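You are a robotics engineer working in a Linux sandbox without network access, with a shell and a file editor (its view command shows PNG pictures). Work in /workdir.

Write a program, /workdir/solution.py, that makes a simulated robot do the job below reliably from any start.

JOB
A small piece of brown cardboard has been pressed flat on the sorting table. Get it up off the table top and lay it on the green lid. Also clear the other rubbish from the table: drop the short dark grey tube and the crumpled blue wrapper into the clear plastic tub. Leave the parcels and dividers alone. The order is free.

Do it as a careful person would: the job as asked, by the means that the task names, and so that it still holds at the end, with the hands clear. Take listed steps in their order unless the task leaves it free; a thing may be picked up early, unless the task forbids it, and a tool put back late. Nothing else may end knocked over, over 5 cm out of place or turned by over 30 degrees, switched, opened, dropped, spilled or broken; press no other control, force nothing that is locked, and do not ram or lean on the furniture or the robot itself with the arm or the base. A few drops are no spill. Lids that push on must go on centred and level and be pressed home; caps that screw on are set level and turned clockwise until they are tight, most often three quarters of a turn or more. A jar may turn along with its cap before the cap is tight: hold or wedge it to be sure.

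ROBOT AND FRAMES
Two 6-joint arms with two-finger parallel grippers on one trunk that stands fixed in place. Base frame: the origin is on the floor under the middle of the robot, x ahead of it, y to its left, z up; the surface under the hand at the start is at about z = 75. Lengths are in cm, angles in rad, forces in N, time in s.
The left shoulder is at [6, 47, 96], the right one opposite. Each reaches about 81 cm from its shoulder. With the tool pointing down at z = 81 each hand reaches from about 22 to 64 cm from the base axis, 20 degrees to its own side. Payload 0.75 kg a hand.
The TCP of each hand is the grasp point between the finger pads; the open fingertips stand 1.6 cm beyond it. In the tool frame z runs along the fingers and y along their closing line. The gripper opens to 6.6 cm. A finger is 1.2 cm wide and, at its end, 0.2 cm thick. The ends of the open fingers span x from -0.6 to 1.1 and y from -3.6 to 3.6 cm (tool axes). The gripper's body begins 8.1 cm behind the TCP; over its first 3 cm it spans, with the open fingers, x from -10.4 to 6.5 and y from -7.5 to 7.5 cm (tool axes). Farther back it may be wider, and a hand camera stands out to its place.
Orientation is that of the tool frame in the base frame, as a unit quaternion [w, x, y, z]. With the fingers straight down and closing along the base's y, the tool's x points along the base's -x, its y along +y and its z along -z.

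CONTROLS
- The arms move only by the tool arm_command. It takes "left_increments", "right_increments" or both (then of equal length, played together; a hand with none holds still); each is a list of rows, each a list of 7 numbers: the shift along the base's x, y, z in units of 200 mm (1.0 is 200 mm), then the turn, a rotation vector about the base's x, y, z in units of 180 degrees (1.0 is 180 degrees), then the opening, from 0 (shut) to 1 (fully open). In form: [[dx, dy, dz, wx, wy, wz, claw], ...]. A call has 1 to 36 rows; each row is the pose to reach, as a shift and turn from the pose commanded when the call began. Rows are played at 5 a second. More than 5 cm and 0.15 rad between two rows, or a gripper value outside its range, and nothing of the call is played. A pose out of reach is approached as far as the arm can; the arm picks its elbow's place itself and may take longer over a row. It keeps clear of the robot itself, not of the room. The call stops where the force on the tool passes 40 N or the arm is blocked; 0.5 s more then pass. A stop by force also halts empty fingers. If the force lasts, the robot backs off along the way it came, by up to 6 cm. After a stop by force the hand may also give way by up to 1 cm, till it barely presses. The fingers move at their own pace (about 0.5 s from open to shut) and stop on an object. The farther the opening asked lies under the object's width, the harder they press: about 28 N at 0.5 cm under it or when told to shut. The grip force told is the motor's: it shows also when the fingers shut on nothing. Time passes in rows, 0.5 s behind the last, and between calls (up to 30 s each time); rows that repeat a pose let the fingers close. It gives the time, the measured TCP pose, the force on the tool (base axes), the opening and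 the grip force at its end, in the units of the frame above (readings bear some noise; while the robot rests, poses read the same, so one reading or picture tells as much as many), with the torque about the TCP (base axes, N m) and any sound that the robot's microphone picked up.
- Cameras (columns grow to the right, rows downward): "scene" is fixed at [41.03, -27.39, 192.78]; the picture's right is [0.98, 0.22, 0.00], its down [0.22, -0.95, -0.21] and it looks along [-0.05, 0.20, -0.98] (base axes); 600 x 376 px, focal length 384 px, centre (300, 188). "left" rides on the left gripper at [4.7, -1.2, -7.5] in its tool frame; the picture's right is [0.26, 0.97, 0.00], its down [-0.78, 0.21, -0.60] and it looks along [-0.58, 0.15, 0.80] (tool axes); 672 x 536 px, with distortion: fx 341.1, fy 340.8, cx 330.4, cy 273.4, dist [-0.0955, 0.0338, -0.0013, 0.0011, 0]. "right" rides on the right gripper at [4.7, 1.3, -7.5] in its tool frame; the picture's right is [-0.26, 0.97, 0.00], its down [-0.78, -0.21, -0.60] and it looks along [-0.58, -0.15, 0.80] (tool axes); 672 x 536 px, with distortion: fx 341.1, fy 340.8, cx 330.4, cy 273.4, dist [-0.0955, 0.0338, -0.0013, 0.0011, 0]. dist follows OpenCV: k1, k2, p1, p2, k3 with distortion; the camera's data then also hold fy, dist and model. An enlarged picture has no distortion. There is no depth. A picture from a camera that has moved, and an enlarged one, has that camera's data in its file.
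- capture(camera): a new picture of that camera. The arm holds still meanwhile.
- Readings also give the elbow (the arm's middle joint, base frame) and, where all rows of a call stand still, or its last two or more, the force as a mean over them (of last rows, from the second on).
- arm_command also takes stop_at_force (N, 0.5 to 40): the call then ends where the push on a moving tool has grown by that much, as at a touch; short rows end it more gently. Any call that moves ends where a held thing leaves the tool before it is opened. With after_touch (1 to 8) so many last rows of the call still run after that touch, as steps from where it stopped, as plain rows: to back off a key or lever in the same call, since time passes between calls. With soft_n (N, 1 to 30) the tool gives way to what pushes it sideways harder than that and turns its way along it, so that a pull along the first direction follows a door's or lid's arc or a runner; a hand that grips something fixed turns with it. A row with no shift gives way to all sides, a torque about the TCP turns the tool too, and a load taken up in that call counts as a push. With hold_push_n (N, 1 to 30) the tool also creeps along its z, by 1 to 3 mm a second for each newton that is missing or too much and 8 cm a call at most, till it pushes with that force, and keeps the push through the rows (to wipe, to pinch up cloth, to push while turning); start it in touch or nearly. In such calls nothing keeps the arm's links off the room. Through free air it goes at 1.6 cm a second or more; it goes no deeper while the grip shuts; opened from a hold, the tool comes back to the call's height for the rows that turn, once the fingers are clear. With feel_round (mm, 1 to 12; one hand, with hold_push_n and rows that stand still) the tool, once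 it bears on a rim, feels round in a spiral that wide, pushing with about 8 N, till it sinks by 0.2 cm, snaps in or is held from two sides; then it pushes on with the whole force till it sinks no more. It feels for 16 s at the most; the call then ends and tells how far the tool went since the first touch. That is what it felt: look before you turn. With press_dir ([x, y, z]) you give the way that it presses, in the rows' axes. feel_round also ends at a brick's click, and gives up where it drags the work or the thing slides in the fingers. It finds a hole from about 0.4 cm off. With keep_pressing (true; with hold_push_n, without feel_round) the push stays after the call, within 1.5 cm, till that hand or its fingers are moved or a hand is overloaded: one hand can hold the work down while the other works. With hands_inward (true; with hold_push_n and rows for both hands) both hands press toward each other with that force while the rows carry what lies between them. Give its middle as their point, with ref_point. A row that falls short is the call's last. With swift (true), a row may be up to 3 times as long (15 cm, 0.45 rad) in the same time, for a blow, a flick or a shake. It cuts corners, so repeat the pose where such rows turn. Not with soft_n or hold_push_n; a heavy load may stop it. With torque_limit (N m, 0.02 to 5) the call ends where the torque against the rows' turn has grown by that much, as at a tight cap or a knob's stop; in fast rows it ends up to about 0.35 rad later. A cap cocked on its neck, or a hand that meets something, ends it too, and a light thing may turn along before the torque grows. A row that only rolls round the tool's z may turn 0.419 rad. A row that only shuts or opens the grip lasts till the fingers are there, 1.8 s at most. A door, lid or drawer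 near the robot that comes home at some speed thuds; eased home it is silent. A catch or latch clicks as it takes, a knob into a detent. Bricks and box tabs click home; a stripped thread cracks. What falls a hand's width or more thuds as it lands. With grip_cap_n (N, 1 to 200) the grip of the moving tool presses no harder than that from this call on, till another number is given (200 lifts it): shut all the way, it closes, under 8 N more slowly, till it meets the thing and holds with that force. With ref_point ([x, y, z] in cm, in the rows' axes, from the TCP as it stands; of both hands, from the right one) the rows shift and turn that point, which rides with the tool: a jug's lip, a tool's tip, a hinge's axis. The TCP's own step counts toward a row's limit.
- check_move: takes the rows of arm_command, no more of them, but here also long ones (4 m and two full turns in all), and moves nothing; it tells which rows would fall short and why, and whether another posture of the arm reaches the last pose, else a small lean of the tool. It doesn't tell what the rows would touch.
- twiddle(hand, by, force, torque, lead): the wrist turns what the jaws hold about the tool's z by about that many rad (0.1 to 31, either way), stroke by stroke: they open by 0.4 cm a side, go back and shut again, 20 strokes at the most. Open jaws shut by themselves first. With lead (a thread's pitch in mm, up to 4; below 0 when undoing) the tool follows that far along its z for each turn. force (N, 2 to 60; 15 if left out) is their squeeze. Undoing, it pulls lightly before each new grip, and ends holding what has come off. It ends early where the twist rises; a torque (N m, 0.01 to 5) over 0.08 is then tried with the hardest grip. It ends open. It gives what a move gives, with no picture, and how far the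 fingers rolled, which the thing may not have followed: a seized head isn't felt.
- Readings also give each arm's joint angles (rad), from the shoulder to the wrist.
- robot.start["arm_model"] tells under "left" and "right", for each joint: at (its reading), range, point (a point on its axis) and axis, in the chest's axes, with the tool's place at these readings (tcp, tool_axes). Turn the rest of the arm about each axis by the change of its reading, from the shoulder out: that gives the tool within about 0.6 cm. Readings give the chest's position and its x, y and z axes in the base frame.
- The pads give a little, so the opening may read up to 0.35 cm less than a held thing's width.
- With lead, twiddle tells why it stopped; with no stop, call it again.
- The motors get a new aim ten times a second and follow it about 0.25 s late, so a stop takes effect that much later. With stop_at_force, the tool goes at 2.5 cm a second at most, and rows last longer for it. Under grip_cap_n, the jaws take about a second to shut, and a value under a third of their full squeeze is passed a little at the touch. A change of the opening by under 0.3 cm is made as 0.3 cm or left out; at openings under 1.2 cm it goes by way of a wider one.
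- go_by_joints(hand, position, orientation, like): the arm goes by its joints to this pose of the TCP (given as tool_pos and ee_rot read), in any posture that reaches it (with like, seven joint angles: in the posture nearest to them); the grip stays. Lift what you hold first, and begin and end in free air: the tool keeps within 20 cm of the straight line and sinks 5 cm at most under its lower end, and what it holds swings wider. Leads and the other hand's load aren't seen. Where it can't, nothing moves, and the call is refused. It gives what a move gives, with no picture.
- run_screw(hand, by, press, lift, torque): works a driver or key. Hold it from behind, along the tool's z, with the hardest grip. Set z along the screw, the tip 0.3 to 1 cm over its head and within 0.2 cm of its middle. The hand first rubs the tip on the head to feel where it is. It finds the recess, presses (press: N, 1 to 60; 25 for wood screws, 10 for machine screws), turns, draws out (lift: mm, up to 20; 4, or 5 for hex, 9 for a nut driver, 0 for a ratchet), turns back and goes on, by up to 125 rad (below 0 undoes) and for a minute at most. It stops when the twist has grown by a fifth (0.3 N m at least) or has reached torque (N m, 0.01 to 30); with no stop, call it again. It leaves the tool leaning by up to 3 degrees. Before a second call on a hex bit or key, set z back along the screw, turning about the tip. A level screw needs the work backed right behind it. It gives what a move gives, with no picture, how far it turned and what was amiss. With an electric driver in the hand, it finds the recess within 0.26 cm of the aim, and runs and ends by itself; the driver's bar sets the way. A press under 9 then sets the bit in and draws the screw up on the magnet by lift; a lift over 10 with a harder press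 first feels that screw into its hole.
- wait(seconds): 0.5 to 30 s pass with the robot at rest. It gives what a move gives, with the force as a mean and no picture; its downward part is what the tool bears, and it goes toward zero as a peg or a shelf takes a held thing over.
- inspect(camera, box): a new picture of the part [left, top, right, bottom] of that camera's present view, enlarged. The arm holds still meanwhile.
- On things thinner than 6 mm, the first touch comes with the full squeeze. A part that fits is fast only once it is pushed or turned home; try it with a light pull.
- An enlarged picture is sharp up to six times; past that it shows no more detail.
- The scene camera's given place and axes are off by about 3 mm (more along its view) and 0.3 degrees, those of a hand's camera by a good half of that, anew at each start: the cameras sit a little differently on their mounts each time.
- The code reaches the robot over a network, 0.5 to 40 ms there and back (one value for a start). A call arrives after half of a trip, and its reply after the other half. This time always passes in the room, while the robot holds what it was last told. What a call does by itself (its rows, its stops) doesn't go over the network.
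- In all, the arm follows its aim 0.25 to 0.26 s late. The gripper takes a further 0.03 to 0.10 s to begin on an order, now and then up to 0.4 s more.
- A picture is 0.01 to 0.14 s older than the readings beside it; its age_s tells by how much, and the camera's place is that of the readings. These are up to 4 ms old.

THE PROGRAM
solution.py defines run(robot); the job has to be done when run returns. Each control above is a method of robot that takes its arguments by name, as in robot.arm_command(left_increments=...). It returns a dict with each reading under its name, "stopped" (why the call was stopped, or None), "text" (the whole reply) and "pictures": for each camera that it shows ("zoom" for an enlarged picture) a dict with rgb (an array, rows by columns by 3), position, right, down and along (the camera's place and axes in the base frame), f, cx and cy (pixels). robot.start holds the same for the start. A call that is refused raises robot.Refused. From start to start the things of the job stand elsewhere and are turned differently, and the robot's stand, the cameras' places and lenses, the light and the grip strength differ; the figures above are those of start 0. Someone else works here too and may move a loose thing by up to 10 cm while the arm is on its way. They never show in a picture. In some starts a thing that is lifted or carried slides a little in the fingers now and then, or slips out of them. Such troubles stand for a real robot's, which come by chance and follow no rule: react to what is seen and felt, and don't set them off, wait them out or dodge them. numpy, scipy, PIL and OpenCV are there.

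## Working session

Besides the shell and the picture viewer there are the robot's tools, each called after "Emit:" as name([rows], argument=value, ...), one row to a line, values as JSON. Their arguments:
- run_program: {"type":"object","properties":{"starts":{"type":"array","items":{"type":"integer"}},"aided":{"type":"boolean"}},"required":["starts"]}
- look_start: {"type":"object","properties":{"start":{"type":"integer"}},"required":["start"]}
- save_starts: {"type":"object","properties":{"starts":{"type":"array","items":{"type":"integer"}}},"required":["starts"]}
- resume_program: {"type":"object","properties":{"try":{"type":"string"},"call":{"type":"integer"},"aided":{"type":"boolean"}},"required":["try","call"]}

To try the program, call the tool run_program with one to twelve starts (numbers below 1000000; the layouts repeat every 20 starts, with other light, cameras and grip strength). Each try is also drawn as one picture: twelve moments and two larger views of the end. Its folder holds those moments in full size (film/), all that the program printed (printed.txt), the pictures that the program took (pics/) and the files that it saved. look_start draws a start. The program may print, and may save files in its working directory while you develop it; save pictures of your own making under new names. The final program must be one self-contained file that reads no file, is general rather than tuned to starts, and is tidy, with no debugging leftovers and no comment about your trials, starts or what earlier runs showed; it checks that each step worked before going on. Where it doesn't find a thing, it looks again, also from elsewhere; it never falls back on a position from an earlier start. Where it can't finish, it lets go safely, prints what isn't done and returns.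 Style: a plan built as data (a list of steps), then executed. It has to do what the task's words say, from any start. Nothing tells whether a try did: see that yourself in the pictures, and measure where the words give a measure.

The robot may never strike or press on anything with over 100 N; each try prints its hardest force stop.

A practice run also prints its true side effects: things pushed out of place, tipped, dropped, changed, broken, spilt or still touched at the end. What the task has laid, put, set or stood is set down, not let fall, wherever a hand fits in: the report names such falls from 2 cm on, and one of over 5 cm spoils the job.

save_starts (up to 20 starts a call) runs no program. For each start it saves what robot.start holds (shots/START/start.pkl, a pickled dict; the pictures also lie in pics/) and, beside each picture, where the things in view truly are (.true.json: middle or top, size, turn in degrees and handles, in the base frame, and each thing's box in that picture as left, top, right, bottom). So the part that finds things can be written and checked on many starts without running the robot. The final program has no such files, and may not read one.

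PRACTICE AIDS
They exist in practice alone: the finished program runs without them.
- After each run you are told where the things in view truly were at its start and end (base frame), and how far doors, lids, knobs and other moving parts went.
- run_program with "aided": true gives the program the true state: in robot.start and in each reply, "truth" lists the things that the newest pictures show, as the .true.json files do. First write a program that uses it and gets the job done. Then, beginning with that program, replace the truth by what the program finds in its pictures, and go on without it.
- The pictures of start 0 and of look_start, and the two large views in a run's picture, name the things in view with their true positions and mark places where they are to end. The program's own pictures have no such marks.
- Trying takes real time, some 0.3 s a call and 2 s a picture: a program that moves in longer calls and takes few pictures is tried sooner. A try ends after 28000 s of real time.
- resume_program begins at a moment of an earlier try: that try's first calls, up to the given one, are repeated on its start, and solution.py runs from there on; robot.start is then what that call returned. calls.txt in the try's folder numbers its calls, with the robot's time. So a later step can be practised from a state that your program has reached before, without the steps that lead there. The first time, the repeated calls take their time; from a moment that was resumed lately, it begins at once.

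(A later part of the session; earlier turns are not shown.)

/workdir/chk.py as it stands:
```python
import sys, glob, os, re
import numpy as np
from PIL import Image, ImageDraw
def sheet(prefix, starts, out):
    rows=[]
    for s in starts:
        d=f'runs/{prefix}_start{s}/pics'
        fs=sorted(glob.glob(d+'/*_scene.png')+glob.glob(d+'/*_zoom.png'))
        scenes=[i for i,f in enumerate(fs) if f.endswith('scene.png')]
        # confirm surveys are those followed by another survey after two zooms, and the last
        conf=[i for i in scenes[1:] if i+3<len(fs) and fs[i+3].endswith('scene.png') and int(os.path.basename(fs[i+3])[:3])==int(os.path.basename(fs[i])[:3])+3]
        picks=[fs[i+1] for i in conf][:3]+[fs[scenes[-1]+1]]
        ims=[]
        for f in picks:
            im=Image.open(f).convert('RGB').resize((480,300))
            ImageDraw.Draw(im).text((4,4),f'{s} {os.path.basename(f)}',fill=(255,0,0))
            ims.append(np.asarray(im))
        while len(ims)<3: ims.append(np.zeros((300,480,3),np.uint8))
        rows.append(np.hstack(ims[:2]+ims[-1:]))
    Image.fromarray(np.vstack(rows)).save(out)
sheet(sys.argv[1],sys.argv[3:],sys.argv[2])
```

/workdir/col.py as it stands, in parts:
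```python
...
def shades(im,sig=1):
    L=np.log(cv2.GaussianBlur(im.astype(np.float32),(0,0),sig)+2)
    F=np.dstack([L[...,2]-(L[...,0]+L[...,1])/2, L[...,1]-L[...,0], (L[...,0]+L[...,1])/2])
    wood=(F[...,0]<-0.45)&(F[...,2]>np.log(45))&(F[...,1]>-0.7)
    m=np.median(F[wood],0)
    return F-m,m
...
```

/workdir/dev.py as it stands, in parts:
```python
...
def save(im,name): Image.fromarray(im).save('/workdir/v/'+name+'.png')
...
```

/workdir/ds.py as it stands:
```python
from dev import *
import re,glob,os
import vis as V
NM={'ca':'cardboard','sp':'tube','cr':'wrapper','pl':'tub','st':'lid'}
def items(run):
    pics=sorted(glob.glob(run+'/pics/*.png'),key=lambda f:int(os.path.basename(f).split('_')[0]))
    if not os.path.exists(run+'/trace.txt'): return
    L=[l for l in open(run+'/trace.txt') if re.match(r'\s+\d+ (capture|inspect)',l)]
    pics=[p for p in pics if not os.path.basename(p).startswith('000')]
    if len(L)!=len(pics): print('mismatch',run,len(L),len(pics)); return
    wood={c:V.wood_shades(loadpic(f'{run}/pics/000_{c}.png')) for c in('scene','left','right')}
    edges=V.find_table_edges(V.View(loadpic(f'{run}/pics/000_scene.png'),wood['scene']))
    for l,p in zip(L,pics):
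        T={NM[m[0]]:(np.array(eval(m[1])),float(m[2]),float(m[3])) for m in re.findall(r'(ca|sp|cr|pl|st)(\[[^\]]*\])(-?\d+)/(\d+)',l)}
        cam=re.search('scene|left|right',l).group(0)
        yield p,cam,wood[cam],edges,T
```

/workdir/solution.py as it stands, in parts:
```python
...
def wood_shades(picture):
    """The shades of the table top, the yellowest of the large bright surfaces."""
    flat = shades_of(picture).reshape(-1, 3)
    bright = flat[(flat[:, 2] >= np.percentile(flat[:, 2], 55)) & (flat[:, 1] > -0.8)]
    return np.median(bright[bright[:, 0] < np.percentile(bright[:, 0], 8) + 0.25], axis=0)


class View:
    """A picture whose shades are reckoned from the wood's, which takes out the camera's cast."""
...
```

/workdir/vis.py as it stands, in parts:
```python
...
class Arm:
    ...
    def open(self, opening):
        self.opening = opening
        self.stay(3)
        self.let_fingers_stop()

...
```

Emit:
run_program(starts=[230,231,232,233,234,235,236,237,238,239])

```text
start 230: the program ran to its end; ended at 189 s after 154 calls; force stops 0; side effects: none; picture: runs/028_start230/film.png
truly, at the start (base frame, cm): cardboard scrap middle [30.7, -19.2, 75.2], turned 130.0 degrees; storage bin lid middle [62.1, -15.2, 75.8], turned -18.0 degrees; spent roll core middle [43.0, 27.0, 75.8], turned -60.0 degrees; plastic tub middle [62.2, 14.5, 81.2], turned 88.0 degrees; crumpled wrapper middle [32.9, 8.0, 77.2], turned 113.0 degrees
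truly, at the end (base frame, cm): cardboard scrap middle [54.0, -21.3, 76.9], turned 130.0 degrees; storage bin lid middle [62.2, -15.3, 75.8], turned -17.0 degrees; spent roll core middle [60.2, 11.7, 76.2], turned -90.0 degrees; plastic tub middle [62.2, 14.5, 81.2], turned 88.0 degrees; crumpled wrapper middle [60.2, 16.9, 77.7], turned 169.0 degrees
Done: the tube and the wrapper are in the tub, and the cardboard lies on the lid.

start 231: the program ran to its end; ended at 192 s after 152 calls; force stops 0; side effects: none; picture: runs/028_start231/film.png
truly, at the start (base frame, cm): cardboard scrap middle [26.0, -26.8, 75.2], turned -90.0 degrees; storage bin lid middle [62.8, -29.2, 75.8], turned 116.0 degrees; spent roll core middle [38.0, 22.0, 75.8], turned -60.0 degrees; plastic tub middle [56.8, 17.5, 81.2], turned 12.0 degrees; crumpled wrapper middle [38.7, 13.4, 77.2], turned 165.0 degrees
truly, at the end (base frame, cm): cardboard scrap middle [58.0, -29.7, 76.9], turned -90.0 degrees; storage bin lid middle [63.1, -29.2, 75.8], turned 116.0 degrees; plastic tub middle [56.8, 17.5, 81.2], turned 12.0 degrees; crumpled wrapper middle [56.1, 16.7, 78.2], turned -41.0 degrees
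Done: the tube and the wrapper are in the tub, and the cardboard lies on the lid.

start 232: the program ran to its end; ended at 221 s after 174 calls; force stops 0; side effects: none; picture: runs/028_start232/film.png
truly, at the start (base frame, cm): cardboard scrap middle [24.0, -14.1, 75.2], turned -89.0 degrees; storage bin lid middle [58.8, -28.9, 75.8], turned -29.0 degrees; spent roll core middle [38.0, 22.0, 75.8], turned -60.0 degrees; plastic tub middle [64.3, 13.4, 81.2], turned 160.0 degrees; crumpled wrapper middle [36.3, 6.7, 77.2], turned -84.0 degrees
truly, at the end (base frame, cm): cardboard scrap middle [57.9, -31.4, 76.9], turned -91.0 degrees; storage bin lid middle [59.0, -28.8, 75.8], turned -29.0 degrees; spent roll core middle [59.5, 11.4, 76.2], turned -28.0 degrees; plastic tub middle [64.3, 13.4, 81.2], turned 160.0 degrees; crumpled wrapper middle [65.5, 15.4, 77.6], turned 40.0 degrees
Done: the tube and the wrapper are in the tub, and the cardboard lies on the lid.

start 233: the program ran to its end; ended at 284 s after 222 calls; force stops 0; side effects: none; picture: runs/028_start233/film.png
truly, at the start (base frame, cm): cardboard scrap middle [24.0, -3.4, 75.2], turned -87.0 degrees; storage bin lid middle [49.3, -23.1, 75.8], turned -102.0 degrees; spent roll core middle [33.0, 22.0, 75.8], turned -60.0 degrees; plastic tub middle [54.7, 13.0, 81.2], turned 1.0 degrees; crumpled wrapper middle [40.9, 2.7, 77.2], turned -5.0 degrees
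truly, at the end (base frame, cm): cardboard scrap middle [49.6, -23.1, 76.9], turned -86.0 degrees; storage bin lid middle [50.0, -23.0, 75.8], turned -102.0 degrees; spent roll core middle [56.4, 9.0, 76.2], turned -102.0 degrees; plastic tub middle [54.7, 13.0, 81.2], turned 1.0 degrees; crumpled wrapper middle [56.6, 13.0, 78.3], turned 95.0 degrees; parcel middle [55.4, 74.6, 96.5], turned -96.0 degrees; parcel middle [54.9, 76.3, 88.1], turned -85.0 degrees; parcel middle [53.2, 75.4, 79.5], turned -92.0 degrees
cardboard, carry_to_lid: stopped in row 3 (right hand): the held thing left the tool; the commanded pose is now the measured one
Done: the tube and the wrapper are in the tub, and the cardboard lies on the lid.

start 234: the program ran to its end; ended at 198 s after 155 calls; force stops 0; side effects: none; picture: runs/028_start234/film.png
truly, at the start (base frame, cm): cardboard scrap middle [27.7, -22.2, 75.2], turned 0.0 degrees; storage bin lid middle [55.1, -19.4, 75.8], turned -20.0 degrees; spent roll core middle [38.0, 22.0, 75.8], turned -60.0 degrees; plastic tub middle [65.0, 13.8, 81.2], turned -124.0 degrees; crumpled wrapper middle [29.2, 0.6, 77.2], turned 53.0 degrees
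truly, at the end (base frame, cm): cardboard scrap middle [51.3, -20.2, 76.9], turned 2.0 degrees; storage bin lid middle [55.1, -18.9, 75.8], turned -20.0 degrees; spent roll core middle [62.0, 13.3, 76.2], turned -121.0 degrees; plastic tub middle [65.1, 13.8, 81.2], turned -124.0 degrees; crumpled wrapper middle [67.6, 12.3, 78.3], turned 63.0 degrees
tube, line_up: it is not where it was seen
Done: the tube and the wrapper are in the tub, and the cardboard lies on the lid.

start 235: the program ran to its end; ended at 184 s after 146 calls; force stops 0; side effects: none; picture: runs/028_start235/film.png
truly, at the start (base frame, cm): cardboard scrap middle [27.1, -19.0, 75.2], turned 58.0 degrees; storage bin lid middle [55.4, -41.7, 75.8], turned -108.0 degrees; spent roll core middle [38.0, 12.0, 75.8], turned -60.0 degrees; plastic tub middle [52.4, 11.5, 81.2], turned -125.0 degrees; crumpled wrapper middle [26.9, -1.5, 77.2], turned -74.0 degrees
truly, at the end (base frame, cm): cardboard scrap middle [55.3, -42.0, 76.9], turned 57.0 degrees; storage bin lid middle [55.7, -41.8, 75.8], turned -108.0 degrees; spent roll core middle [53.7, 8.4, 76.2], turned 119.0 degrees; plastic tub middle [52.4, 11.5, 81.2], turned -125.0 degrees; crumpled wrapper middle [53.0, 13.2, 78.0], turned -27.0 degrees
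Done: the tube and the wrapper are in the tub, and the cardboard lies on the lid.

start 236: the program ran to its end; ended at 179 s after 148 calls; force stops 0; side effects: none; picture: runs/028_start236/film.png
truly, at the start (base frame, cm): cardboard scrap middle [28.9, -16.2, 75.2], turned 146.0 degrees; storage bin lid middle [61.0, -22.2, 75.8], turned 92.0 degrees; spent roll core middle [38.0, 17.0, 75.8], turned -60.0 degrees; plastic tub middle [52.2, 7.1, 81.2], turned 152.0 degrees; crumpled wrapper middle [32.4, -2.8, 77.2], turned -115.0 degrees
truly, at the end (base frame, cm): cardboard scrap middle [54.5, -23.8, 76.9], turned 146.0 degrees; storage bin lid middle [61.2, -22.0, 75.8], turned 91.0 degrees; spent roll core middle [53.3, 12.8, 76.2], turned 86.0 degrees; plastic tub middle [52.2, 7.1, 81.2], turned 152.0 degrees; crumpled wrapper middle [54.6, 9.1, 78.1], turned -136.0 degrees
Done: the tube and the wrapper are in the tub, and the cardboard lies on the lid.

start 237: the program ran to its end; ended at 183 s after 150 calls; force stops 0; side effects: none; picture: runs/028_start237/film.png
truly, at the start (base frame, cm): cardboard scrap middle [30.7, -27.2, 75.2], turned 110.0 degrees; storage bin lid middle [63.6, -26.8, 75.8], turned -56.0 degrees; spent roll core middle [38.0, 17.0, 75.8], turned -60.0 degrees; plastic tub middle [56.5, 8.4, 81.2], turned -98.0 degrees; crumpled wrapper middle [29.0, 7.0, 77.2], turned 125.0 degrees
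truly, at the end (base frame, cm): cardboard scrap middle [57.5, -29.3, 76.9], turned 109.0 degrees; storage bin lid middle [63.4, -26.9, 75.8], turned -56.0 degrees; spent roll core middle [60.5, 5.0, 76.2], turned -100.0 degrees; plastic tub middle [56.5, 8.4, 81.2], turned -98.0 degrees; crumpled wrapper middle [53.9, 9.3, 77.7], turned 150.0 degrees; parcel middle [60.1, 67.2, 114.4], turned -97.0 degrees; parcel middle [60.9, 68.9, 105.4], turned -86.0 degrees; parcel middle [60.4, 69.6, 96.5], turned -96.0 degrees; parcel middle [59.9, 71.3, 88.1], turned -85.0 degrees
Done: the tube and the wrapper are in the tub, and the cardboard lies on the lid.

start 238: the program ran to its end; ended at 201 s after 162 calls; force stops 0; side effects: none; picture: runs/028_start238/film.png
truly, at the start (base frame, cm): cardboard scrap middle [24.6, -17.7, 75.2], turned 137.0 degrees; storage bin lid middle [57.1, -27.0, 75.8], turned -39.0 degrees; spent roll core middle [33.0, 17.0, 75.8], turned -60.0 degrees; plastic tub middle [52.8, 14.3, 81.2], turned -70.0 degrees; crumpled wrapper middle [24.2, 0.9, 77.2], turned 55.0 degrees
truly, at the end (base frame, cm): cardboard scrap middle [55.2, -27.8, 76.9], turned 125.0 degrees; storage bin lid middle [56.9, -27.1, 75.8], turned -39.0 degrees; spent roll core middle [49.9, 17.1, 76.2], turned 107.0 degrees; plastic tub middle [52.8, 14.3, 81.2], turned -70.0 degrees; crumpled wrapper middle [54.9, 14.0, 77.6], turned -164.0 degrees; parcel middle [53.2, 70.4, 79.5], turned -92.0 degrees
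cardboard, line_up: it is not where it was seen
Done: the tube and the wrapper are in the tub, and the cardboard lies on the lid.

start 239: the program ran to its end; ended at 210 s after 161 calls; force stops 0; side effects: none; picture: runs/028_start239/film.png
truly, at the start (base frame, cm): cardboard scrap middle [32.0, -13.8, 75.2], turned 112.0 degrees; storage bin lid middle [64.4, -26.5, 75.8], turned 54.0 degrees; spent roll core middle [43.0, 27.0, 75.8], turned -60.0 degrees; plastic tub middle [60.3, 26.6, 81.2], turned -94.0 degrees; crumpled wrapper middle [31.6, 4.4, 77.2], turned -92.0 degrees
truly, at the end (base frame, cm): cardboard scrap middle [56.7, -28.4, 76.9], turned 113.0 degrees; storage bin lid middle [64.4, -26.5, 75.8], turned 54.0 degrees; plastic tub middle [60.3, 26.6, 81.2], turned -93.0 degrees; crumpled wrapper middle [60.3, 25.7, 77.7], turned -25.0 degrees
tube, line_up: it is not where it was seen
Done: the tube and the wrapper are in the tub, and the cardboard lies on the lid.
```

```bash
cd /workdir && python3 chk.py 027 /tmp/a.png 224 && python3 chk.py 028 /tmp/b.png 231 239 233 && python3 -c "
from PIL import Image; import numpy as np
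Image.fromarray(np.vstack([np.asarray(Image.open(f)) for f in ('/tmp/a.png','/tmp/b.png')])).save('/tmp/chk4.png')"
for d in 027_start229 027_start228 028_start233 028_start234 028_start238 028_start239; do echo == $d; ls runs/$d/pics | grep -E 'png' | tr '\n' ' ' | sed 's/.png//g'; echo; done
```

```text
== 027_start229
000_left 000_right 000_scene 004_scene 005_zoom 006_zoom 010_left 014_left 017_left 019_left 040_zoom 044_zoom 048_zoom 054_scene 055_zoom 056_zoom 057_scene 058_zoom 059_zoom 065_right 067_right 069_right 075_right 091_right 098_scene 099_zoom 100_zoom 105_right 107_right 109_right 112_right 128_right 134_scene 135_zoom 136_zoom 141_right 143_right 145_right 147_right 179_zoom 182_zoom 186_zoom 193_scene 194_zoom 195_zoom 196_scene 197_zoom 198_zoom 201_right 203_right 205_right 207_right 216_right 221_zoom 224_zoom 241_scene 242_zoom 243_zoom 
== 027_start228
000_left 000_right 000_scene 004_scene 005_zoom 006_zoom 010_left 014_left 017_left 019_left 040_zoom 044_zoom 047_zoom 054_scene 055_zoom 056_zoom 057_scene 058_zoom 059_zoom 063_left 065_left 067_left 069_left 105_zoom 108_zoom 112_zoom 118_scene 119_zoom 120_zoom 121_scene 122_zoom 123_zoom 127_right 129_right 131_right 138_scene 139_zoom 140_zoom 145_right 147_right 149_right 151_right 163_right 168_zoom 170_zoom 187_scene 188_zoom 189_zoom 
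== 028_start233
000_left 000_right 000_scene 004_scene 005_zoom 006_zoom 010_left 014_left 017_left 019_left 039_zoom 043_zoom 047_zoom 053_scene 054_zoom 055_zoom 056_scene 057_zoom 058_zoom 064_left 066_left 068_left 070_left 109_zoom 112_zoom 116_zoom 122_scene 123_zoom 124_zoom 125_scene 126_zoom 127_zoom 132_right 168_scene 169_zoom 170_zoom 174_right 176_right 178_right 180_right 191_right 196_zoom 207_scene 208_zoom 209_zoom 212_right 214_right 217_right 219_right 227_right 232_zoom 234_zoom 251_scene 252_zoom 253_zoom 
== 028_start234
000_left 000_right 000_scene 004_scene 005_zoom 006_zoom 010_left 014_left 017_left 022_scene 023_zoom 024_zoom 028_left 032_left 035_left 037_left 055_zoom 058_zoom 062_zoom 068_scene 069_zoom 070_zoom 071_scene 072_zoom 073_zoom 077_left 079_left 081_left 083_left 115_zoom 119_zoom 122_zoom 129_scene 130_zoom 131_zoom 132_scene 133_zoom 134_zoom 137_right 140_right 142_right 144_right 153_right 157_zoom 160_zoom 178_scene 179_zoom 180_zoom 
== 028_start238
000_left 000_right 000_scene 005_scene 006_zoom 007_zoom 011_left 015_left 018_left 021_left 042_zoom 046_zoom 050_zoom 056_scene 057_zoom 058_zoom 059_scene 060_zoom 061_zoom 065_left 067_left 069_left 074_left 111_zoom 115_zoom 119_zoom 125_scene 126_zoom 127_zoom 128_scene 129_zoom 130_zoom 134_right 136_right 138_right 144_scene 145_zoom 146_zoom 149_right 152_right 154_right 156_right 165_right 169_zoom 172_zoom 186_scene 187_zoom 188_zoom 
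== 028_start239
000_left 000_right 000_scene 004_scene 005_zoom 006_zoom 010_left 014_left 017_left 022_scene 023_zoom 024_zoom 028_left 032_left 035_left 038_left 059_zoom 063_zoom 066_zoom 073_scene 074_zoom 075_zoom 076_scene 077_zoom 078_zoom 082_left 084_left 086_left 090_left 123_zoom 126_zoom 130_zoom 136_scene 137_zoom 138_zoom 139_scene 140_zoom 141_zoom 145_right 147_right 149_right 151_right 161_right 166_zoom 168_zoom 184_scene 185_zoom 186_zoom 
```

View /tmp/chk4.png

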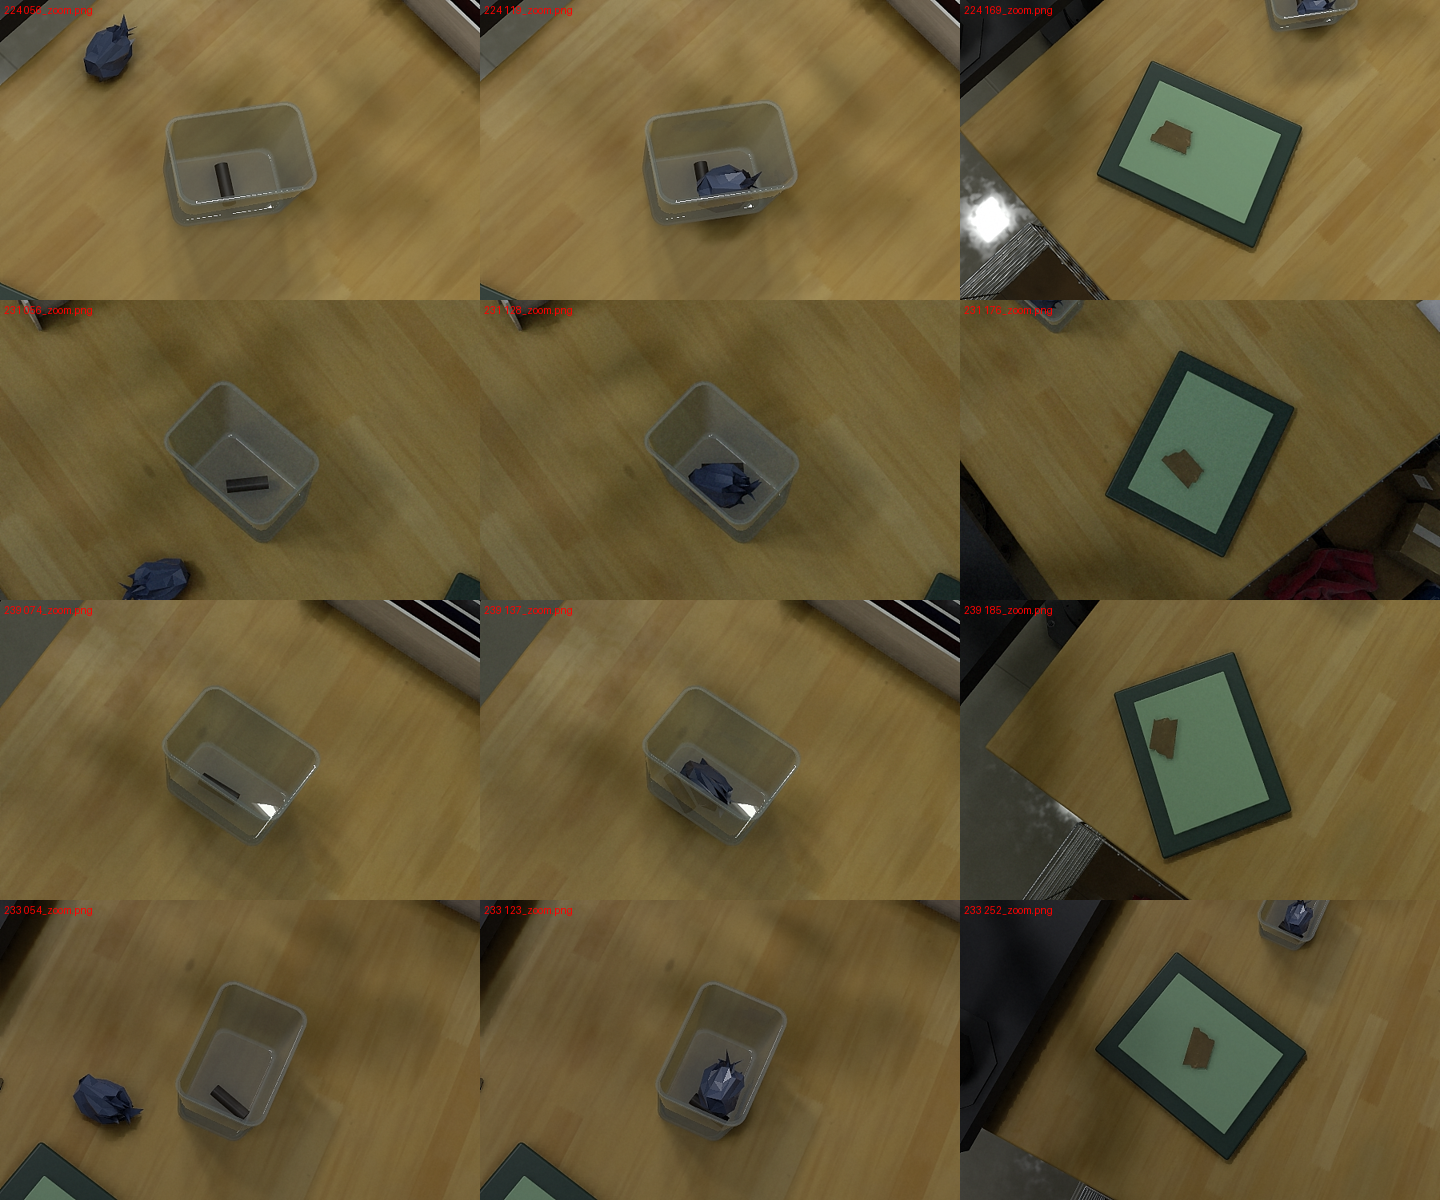

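```bash
cd /workdir && python3 - <<'EOF'
import numpy as np
from PIL import Image, ImageDraw
d='runs/027_start229/pics/'
names=['059_zoom','075_right','091_right','100_zoom','112_right','128_right','136_zoom','145_right','147_right']
t=[]
for n in names:
    im=Image.open(d+n+'.png').convert('RGB').resize((480,380))
    im=Image.fromarray(np.uint8(np.clip(np.asarray(im,float)*1.4,0,255)))
    ImageDraw.Draw(im).text((4,4),n,fill=(255,0,0)); t.append(np.asarray(im))
Image.fromarray(np.vstack([np.hstack(t[i:i+3]) for i in range(0,9,3)])).save('/tmp/w229.png')
pairs=[('027_start228','121','138'),('028_start233','168','207'),('028_start234','004','022'),('028_start238','128','144'),
       ('028_start239','004','022'),('027_start229','057','134')]
tiles=[]
for d,a,b in pairs:
    A=np.asarray(Image.open(f'runs/{d}/pics/{a}_scene.png').convert('L'),float)
    B=np.asarray(Image.open(f'runs/{d}/pics/{b}_scene.png').convert('L'),float)
    im=Image.fromarray(np.uint8(np.clip(np.dstack([A,B,B])*1.7,0,255))).resize((480,300))
    ImageDraw.Draw(im).text((4,4),f'{d} {a}(cyan=was) {b}(red=is)',fill=(255,255,0))
    tiles.append(np.asarray(im))
Image.fromarray(np.vstack([np.hstack(tiles[i:i+3]) for i in range(0,6,3)])).save('/tmp/chk5.png')
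EOF
```

```text
(no output)
```

View /tmp/w229.png

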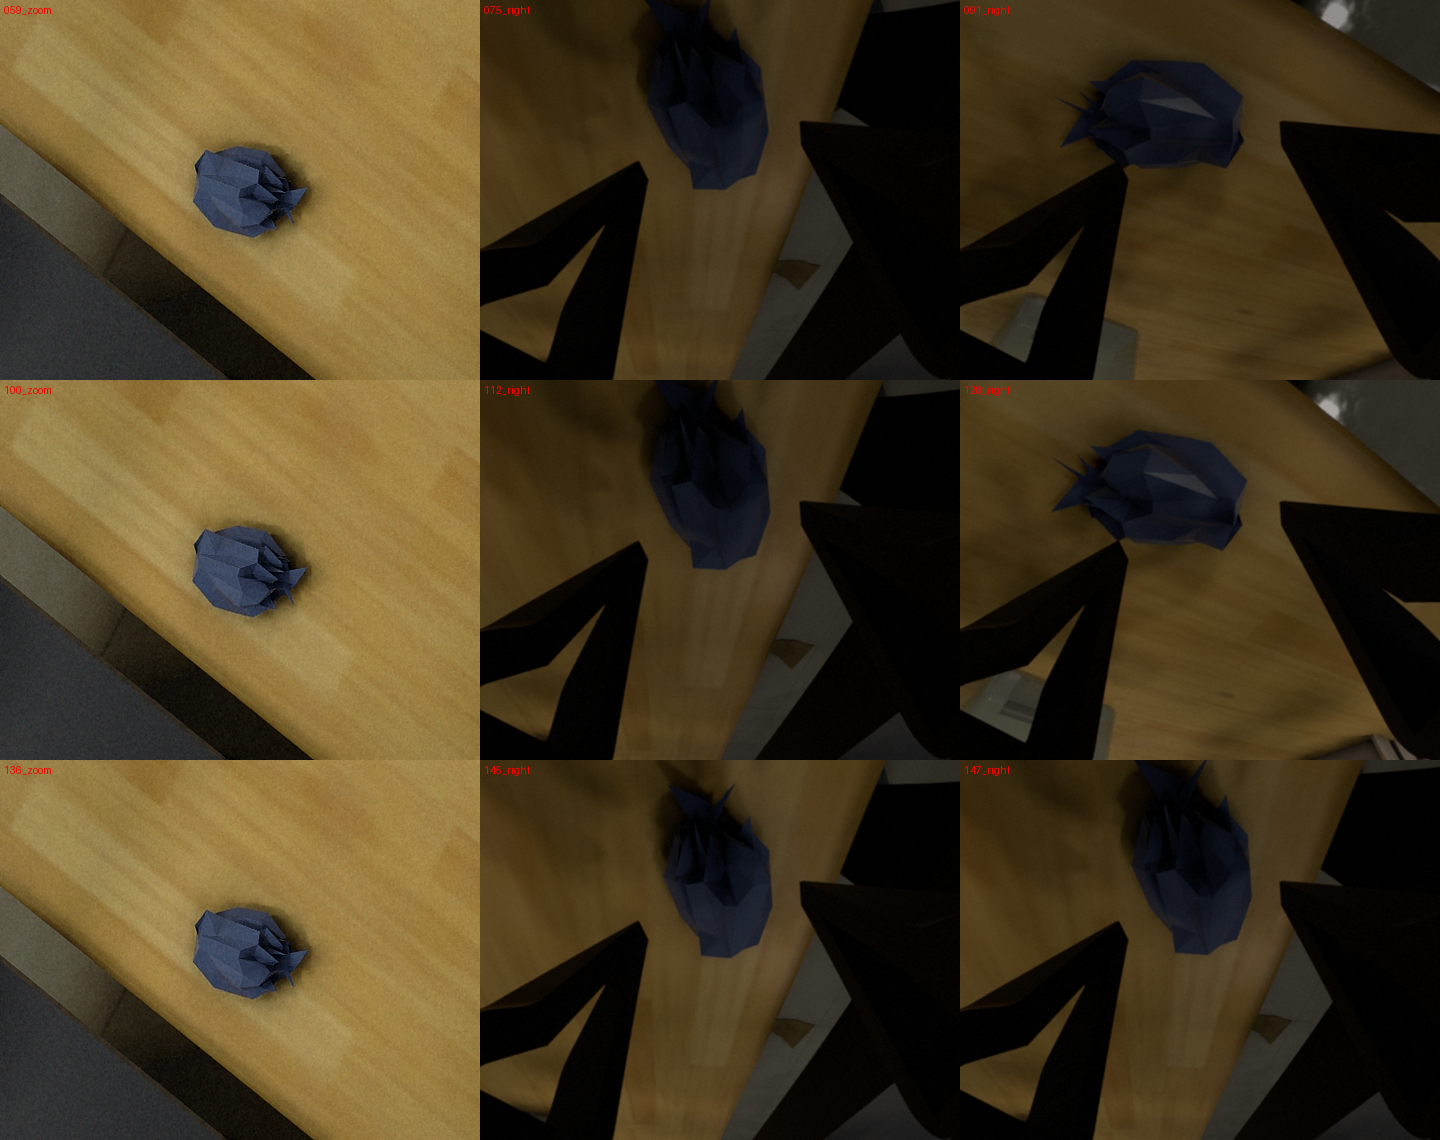

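View /tmp/chk5.png

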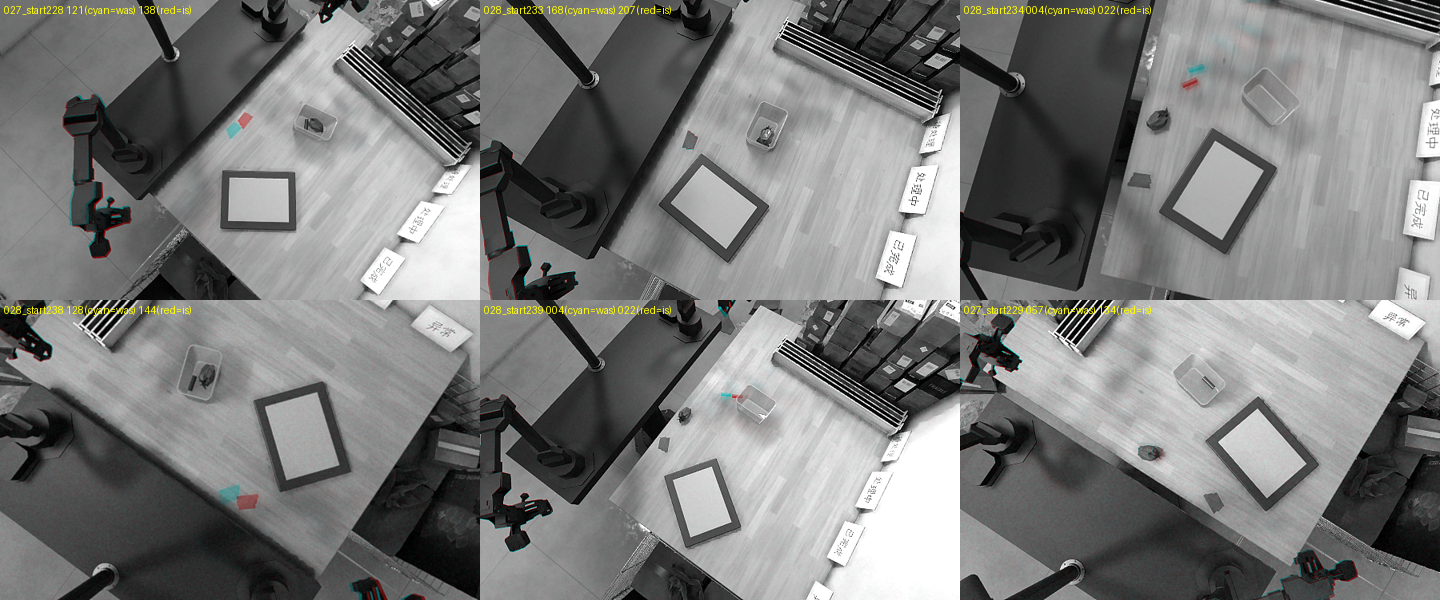

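```bash
cd /workdir && cat mk.sh; cat ed.py | head -40; cat runs/027_start229/pics/075_right.json; echo; sed -n 165,182p runs/028_start233/calls.txt; cat > wr.py <<'EOF'
import sys, json, numpy as np, cv2
from PIL import Image, ImageDraw
import solution as S
def load(path):
    p=json.load(open(path+'.json')); p={k:(np.array(v) if isinstance(v,list) else v) for k,v in p.items()}
    p['rgb']=np.asarray(Image.open(path+'.png').convert('RGB')); return p
if __name__=='__main__':
    d='runs/027_start229/pics/'
    wood=S.wood_shades(load(d+'000_right')); print(wood)
    t=[]
    for n in ['075_right','112_right','147_right']:
        p=load(d+n); v=S.View(p,wood); b,g,l=cv2.split(v.shades)
        rgb=np.uint8(255*(p['rgb']/255.)**0.45)
        m=np.uint8(np.dstack([b>0.7,b-g>0.53,l>-2.0])*255)
        t.append(np.vstack([cv2.resize(rgb,(480,380)),cv2.resize(m,(480,380))]))
        for (x,y) in [(300,60),(300,100),(330,200),(270,130),(560,260),(120,330),(620,80)]:
            print(n,(x,y),p['rgb'][y-3:y+4,x-3:x+4].mean((0,1)).round(1),v.shades[y-3:y+4,x-3:x+4].mean((0,1)).round(2))
    Image.fromarray(np.hstack(t)).save('/tmp/wr.png')
EOF
python3 wr.py
```

```text
cd /workdir; cat src/[a-e]_*.py > vis.py; if [ "$1" = final ]; then cp vis.py solution.py; else sed "s/^STAGE = ()/STAGE = '$1'/" src/z_debug.py | cat vis.py - > solution.py; fi
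def sub(f,a,b,new):
    f='/workdir/src/'+f; s=open(f).read(); i=s.index(a); j=s.index(b,i) if b else len(s)
    open(f,'w').write(s[:i]+new+s[j:])
def rep(f,a,b):
    f='/workdir/src/'+f; s=open(f).read(); assert s.count(a)==1,(s.count(a),a); open(f,'w').write(s.replace(a,b))
{"position": [29.13, -2.49, 89.65], "right": [-0.9944, -0.1028, 0.0258], "down": [-0.0678, 0.8043, 0.5903], "along": [-0.0814, 0.5853, -0.8067], "f": 341.1, "cx": 330.4, "cy": 273.4, "fy": 340.8, "dist": [-0.0955, 0.0338, -0.0013, 0.0011, 0], "model": "radial", "age_s": 0.023}
165 208.1 s capture
166 210.6 s arm_command
167 211.3 s arm_command
168 213.2 s arm_command
169 214.3 s arm_command
170 214.3 s inspect
171 215.8 s arm_command
172 216.6 s arm_command
173 217.4 s arm_command
174 218.1 s arm_command
175 218.8 s arm_command
176 221.4 s arm_command
177 225.9 s arm_command
178 229.6 s arm_command
179 229.6 s capture
180 230.8 s inspect
181 230.8 s inspect
182 238.5 s arm_command
[-0.8598602 -0.2543199  3.8726666]
075_right (300, 60) [1.3 1.5 2.6] [ 1.17  0.32 -2.66]
075_right (300, 100) [3.7 4.8 9.7] [ 1.48  0.42 -2.03]
075_right (330, 200) [11.9 13.9 20. ] [ 1.25  0.39 -1.18]
075_right (270, 130) [1.8 2.4 3.6] [ 1.16  0.39 -2.47]
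075_right (560, 260) [3.1 1.9 1.1] [ 0.48 -0.01 -2.37]
075_right (120, 330) [1.7 1.4 1.1] [ 0.73  0.19 -2.62]
075_right (620, 80) [0.5 0.6 0.7] [ 0.89  0.29 -2.94]
112_right (300, 60) [0.6 0.8 1. ] [ 0.96  0.32 -2.88]
112_right (300, 100) [4.3 5.5 9.8] [ 1.4   0.44 -1.96]
112_right (330, 200) [10.2 11.6 17.4] [ 1.27  0.36 -1.31]
112_right (270, 130) [4.5 5.6 9.9] [ 1.37  0.4  -1.94]
112_right (560, 260) [3.3 2.3 1.4] [ 0.51  0.03 -2.3 ]
112_right (120, 330) [1.4 0.9 0.9] [ 0.75  0.11 -2.72]
112_right (620, 80) [0.3 0.4 0.3] [ 0.82  0.28 -3.  ]
147_right (300, 60) [1.2 1.6 2.3] [ 1.1   0.38 -2.67]
147_right (300, 100) [3.3 4.  6.3] [ 1.23  0.38 -2.24]
147_right (330, 200) [11.9 13.6 19.8] [ 1.25  0.37 -1.18]
147_right (270, 130) [ 7.8 10.2 16.7] [ 1.4   0.47 -1.48]
147_right (560, 260) [3.5 2.3 1.4] [ 0.48  0.   -2.3 ]
147_right (120, 330) [1.5 1.1 1. ] [ 0.78  0.14 -2.69]
147_right (620, 80) [0.8 0.7 0.7] [ 0.85  0.23 -2.88]
```

View /tmp/wr.png

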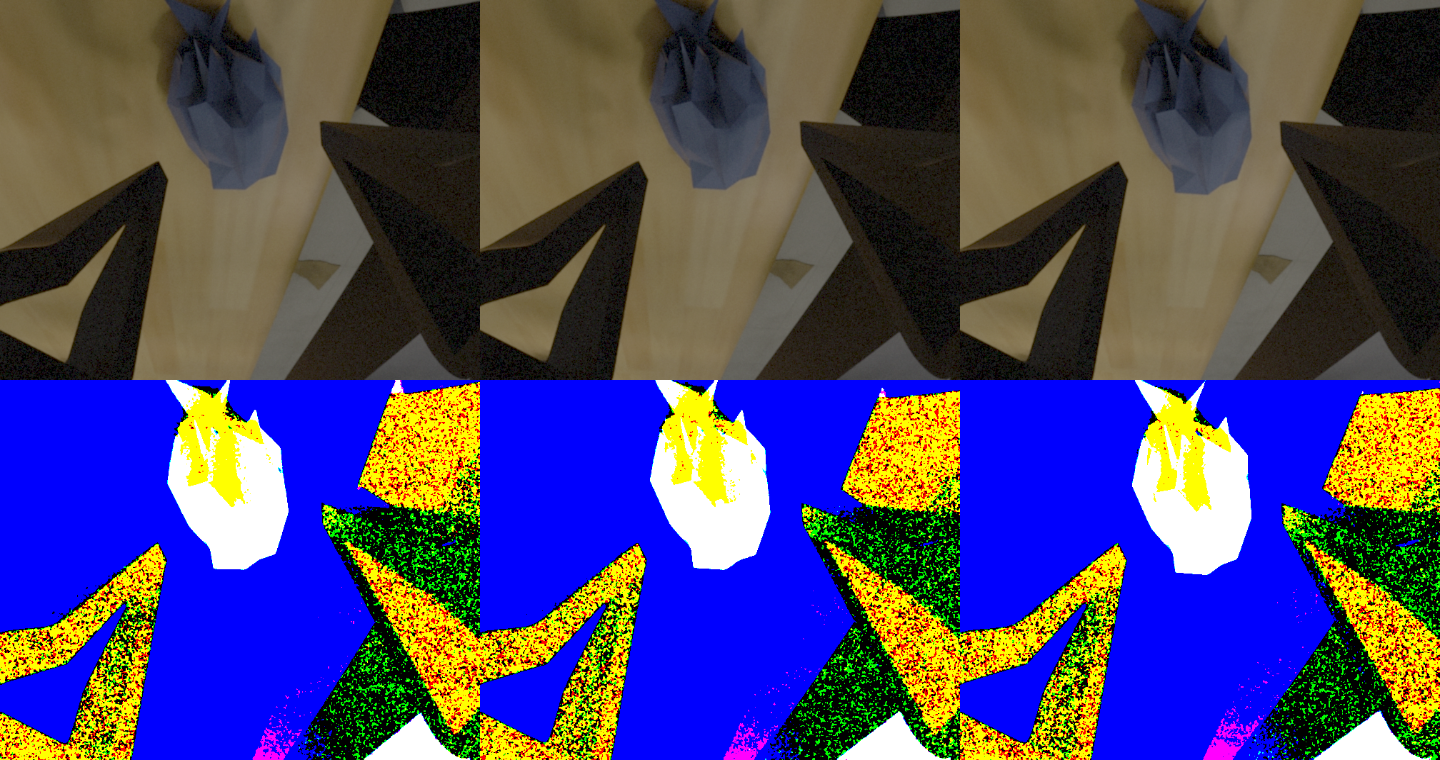

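```bash
cd /workdir && cp solution.py keep_028.py && cp -r src src_028 && ls runs | cut -c1-3 | sort | uniq -c | tr '\n' ' '; ls shots/0 shots/0/pics 2>/dev/null | head -20; cat t_det.py | head -60; nproc
```

```text
      1 002       1 003       2 004       1 005       1 006      12 007       4 008      12 009      12 010       6 011      12 012       6 013       6 014       1 015       1 016       1 017       1 018      12 019       8 020      12 021       6 022       8 023       1 024      10 025      10 026      10 027      10 028 shots/0:
pics
start.pkl

shots/0/pics:
000_left.json
000_left.png
000_left.true.json
000_right.json
000_right.png
000_right.true.json
000_scene.json
000_scene.png
000_scene.true.json
from ds import *
import sys,time
from multiprocessing import Pool
cv2.setNumThreads(1)
name=sys.argv[1]
def job(run):
    seen=set();out=[];rng=np.random.default_rng(0)
    for p,cam,wood,edges,T in items(run):
        if cam!='scene' or name not in T: continue
        pic=loadpic(p); v=V.View(pic,wood); c,yaw,tilt=T[name]
        if name=='tub': c=V.at_height(c,87.5)
        th=V.Thing(name,c,0); 
        if not v.shows(th.outline(c[2],(V.SIZE[name][0]+1,)*2)).all(): continue
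        floor=V.LID_TOP if name=='cardboard' and c[2]>76.5 else V.TABLE
        if name!='tub' and c[2]>80: continue
        if name=='tube' and 'wrapper' in T and V.apart(T['wrapper'][0],c)<7 and c[0]>45: continue
        key=(tuple(c.round()),'zoom' in p,tuple(np.round(T.get('wrapper',T[name])[0])),tuple(np.round(T.get('tube',T[name])[0])))
        if key in seen: continue
        seen.add(key)
        if 'zoom' in p: a=V.Area(c+np.r_[rng.uniform(-4,4,2),0],12. if name in('tub','lid') else 10.,edges,floor)
        else: a=V.Area(V.WORK_MIDDLE,V.WORK_REACH,edges,floor)
        t=time.process_time(); r=V.FINDERS[name](v,a); t=time.process_time()-t
        out.append((p,None if r is None else V.apart(r.middle,c),t,v.project(c), 'tub' in T and name!='tub' and V.apart(T['tub'][0],c)<8))
    return out
if __name__=='__main__':
    R=sum(Pool(2).map(job,sorted(sum([glob.glob(f'runs/{k}_start*') for k in sys.argv[2:]],[]))),[])
    for z in(True,False):
      for tub in(False,True):
        S=[r for r in R if ('zoom' in r[0])==z and r[4]==tub]
        if S: print('zoom' if z else 'scene','in tub' if tub else '',len(S),'none',sum(r[1] is None for r in S),'far',sum(r[1] is not None and r[1]>2.3 for r in S),'cpu',np.mean([r[2] for r in S]).round(2))
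    bad=[r for r in R if (r[1] is None and 'zoom' in r[0]) or (r[1] or 0)>2.3]; ims=[];seen={}
    for p,d,t,uv,_ in bad:
        k=p.split('/')[1]; seen[k]=seen.get(k,0)+1
        if seen[k]>2: continue
        pic=loadpic(p); h=int(pic['f']/115*(V.SIZE[name][0]*.7+5))
        im=cv2.resize(cv2.getRectSubPix(pic['rgb'],(2*h,2*h),tuple(map(float,uv))),(200,200)); cv2.putText(im,p[5:].replace('start','').replace('/pics/',' ')[:-4]+(' %.1f'%d if d else ''),(2,12),0,.4,(255,255,255)); ims.append(im)
    if ims: save(mosaic(ims[:28],7),'a')
2
```

```bash
cd /workdir && cat ds.py; cat shots/0/pics/000_scene.true.json | head -c 900; grep -n "def find_wrapper" -A12 src/b_vision.py
```

```text
from dev import *
import re,glob,os
import vis as V
NM={'ca':'cardboard','sp':'tube','cr':'wrapper','pl':'tub','st':'lid'}
def items(run):
    pics=sorted(glob.glob(run+'/pics/*.png'),key=lambda f:int(os.path.basename(f).split('_')[0]))
    if not os.path.exists(run+'/trace.txt'): return
    L=[l for l in open(run+'/trace.txt') if re.match(r'\s+\d+ (capture|inspect)',l)]
    pics=[p for p in pics if not os.path.basename(p).startswith('000')]
    if len(L)!=len(pics): print('mismatch',run,len(L),len(pics)); return
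    wood={c:V.wood_shades(loadpic(f'{run}/pics/000_{c}.png')) for c in('scene','left','right')}
    edges=V.find_table_edges(V.View(loadpic(f'{run}/pics/000_scene.png'),wood['scene']))
    for l,p in zip(L,pics):
        T={NM[m[0]]:(np.array(eval(m[1])),float(m[2]),float(m[3])) for m in re.findall(r'(ca|sp|cr|pl|st)(\[[^\]]*\])(-?\d+)/(\d+)',l)}
        cam=re.search('scene|left|right',l).group(0)
        yield p,cam,wood[cam],edges,T
{"time_s": 0.0, "things": [{"name": "cardboard scrap", "centre": [30.1, -14.2, 75.2], "size": [8.0, 5.6, 0.4], "yaw": -157.0, "tilt": 0, "foot_top_z": [75.0, 75.4], "box": [259, 211, 285, 233]}, {"name": "storage bin lid", "centre": [55.2, -20.3, 75.8], "size": [27.2, 35.2, 1.7], "yaw": -170.0, "tilt": 0, "foot_top_z": [75.0, 76.7], "box": [301, 200, 395, 325]}, {"name": "spent roll core", "centre": [43.0, 27.0, 75.8], "size": [1.7, 1.7, 5.7], "yaw": -60.0, "tilt": 90, "foot_top_z": [75.0, 76.7], "box": [332, 103, 350, 113]}, {"name": "plastic tub", "centre": [61.0, 18.4, 81.2], "size": [11.5, 17.0, 12.5], "yaw": 109.0, "tilt": 0, "foot_top_z": [75.0, 87.5], "box": [365, 110, 433, 161]}, {"name": "crumpled wrapper", "centre": [31.0, 2.1, 77.2], "size": [10.0, 6.0, 4.5], "yaw": -169.0, "tilt": 0, "foot_top_z": [75.0, 79.5], "box": [271, 162, 303, 178]}]}199:def find_wrapper(view, area):
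200-    length, width, height = SIZE["wrapper"]
201-    patch = Patch(view, area, length, height / 2, 0.08 if area.reach < 15 else 0.2)
202-    blue = (patch.blue > 0.7) & (patch.blue - patch.green > 0.53) & (patch.light > -2.0)
203-    for blob in patch.blobs(blue, 1.2, 1.12 * area.share * width):
204-        if area.share < len(blob) * patch.step ** 2 / (length * width) < 1.4:
205-            middle, yaw = blob.mean(0), long_axis(blob)
206-            across = heading(yaw + np.pi / 2)
207-            sides = np.percentile((blob - middle) @ across, [0.5, 99.5])
208-            return Thing("wrapper", middle + across * sides.mean(), yaw, area.floor)
209-    return None
210-
211-
```

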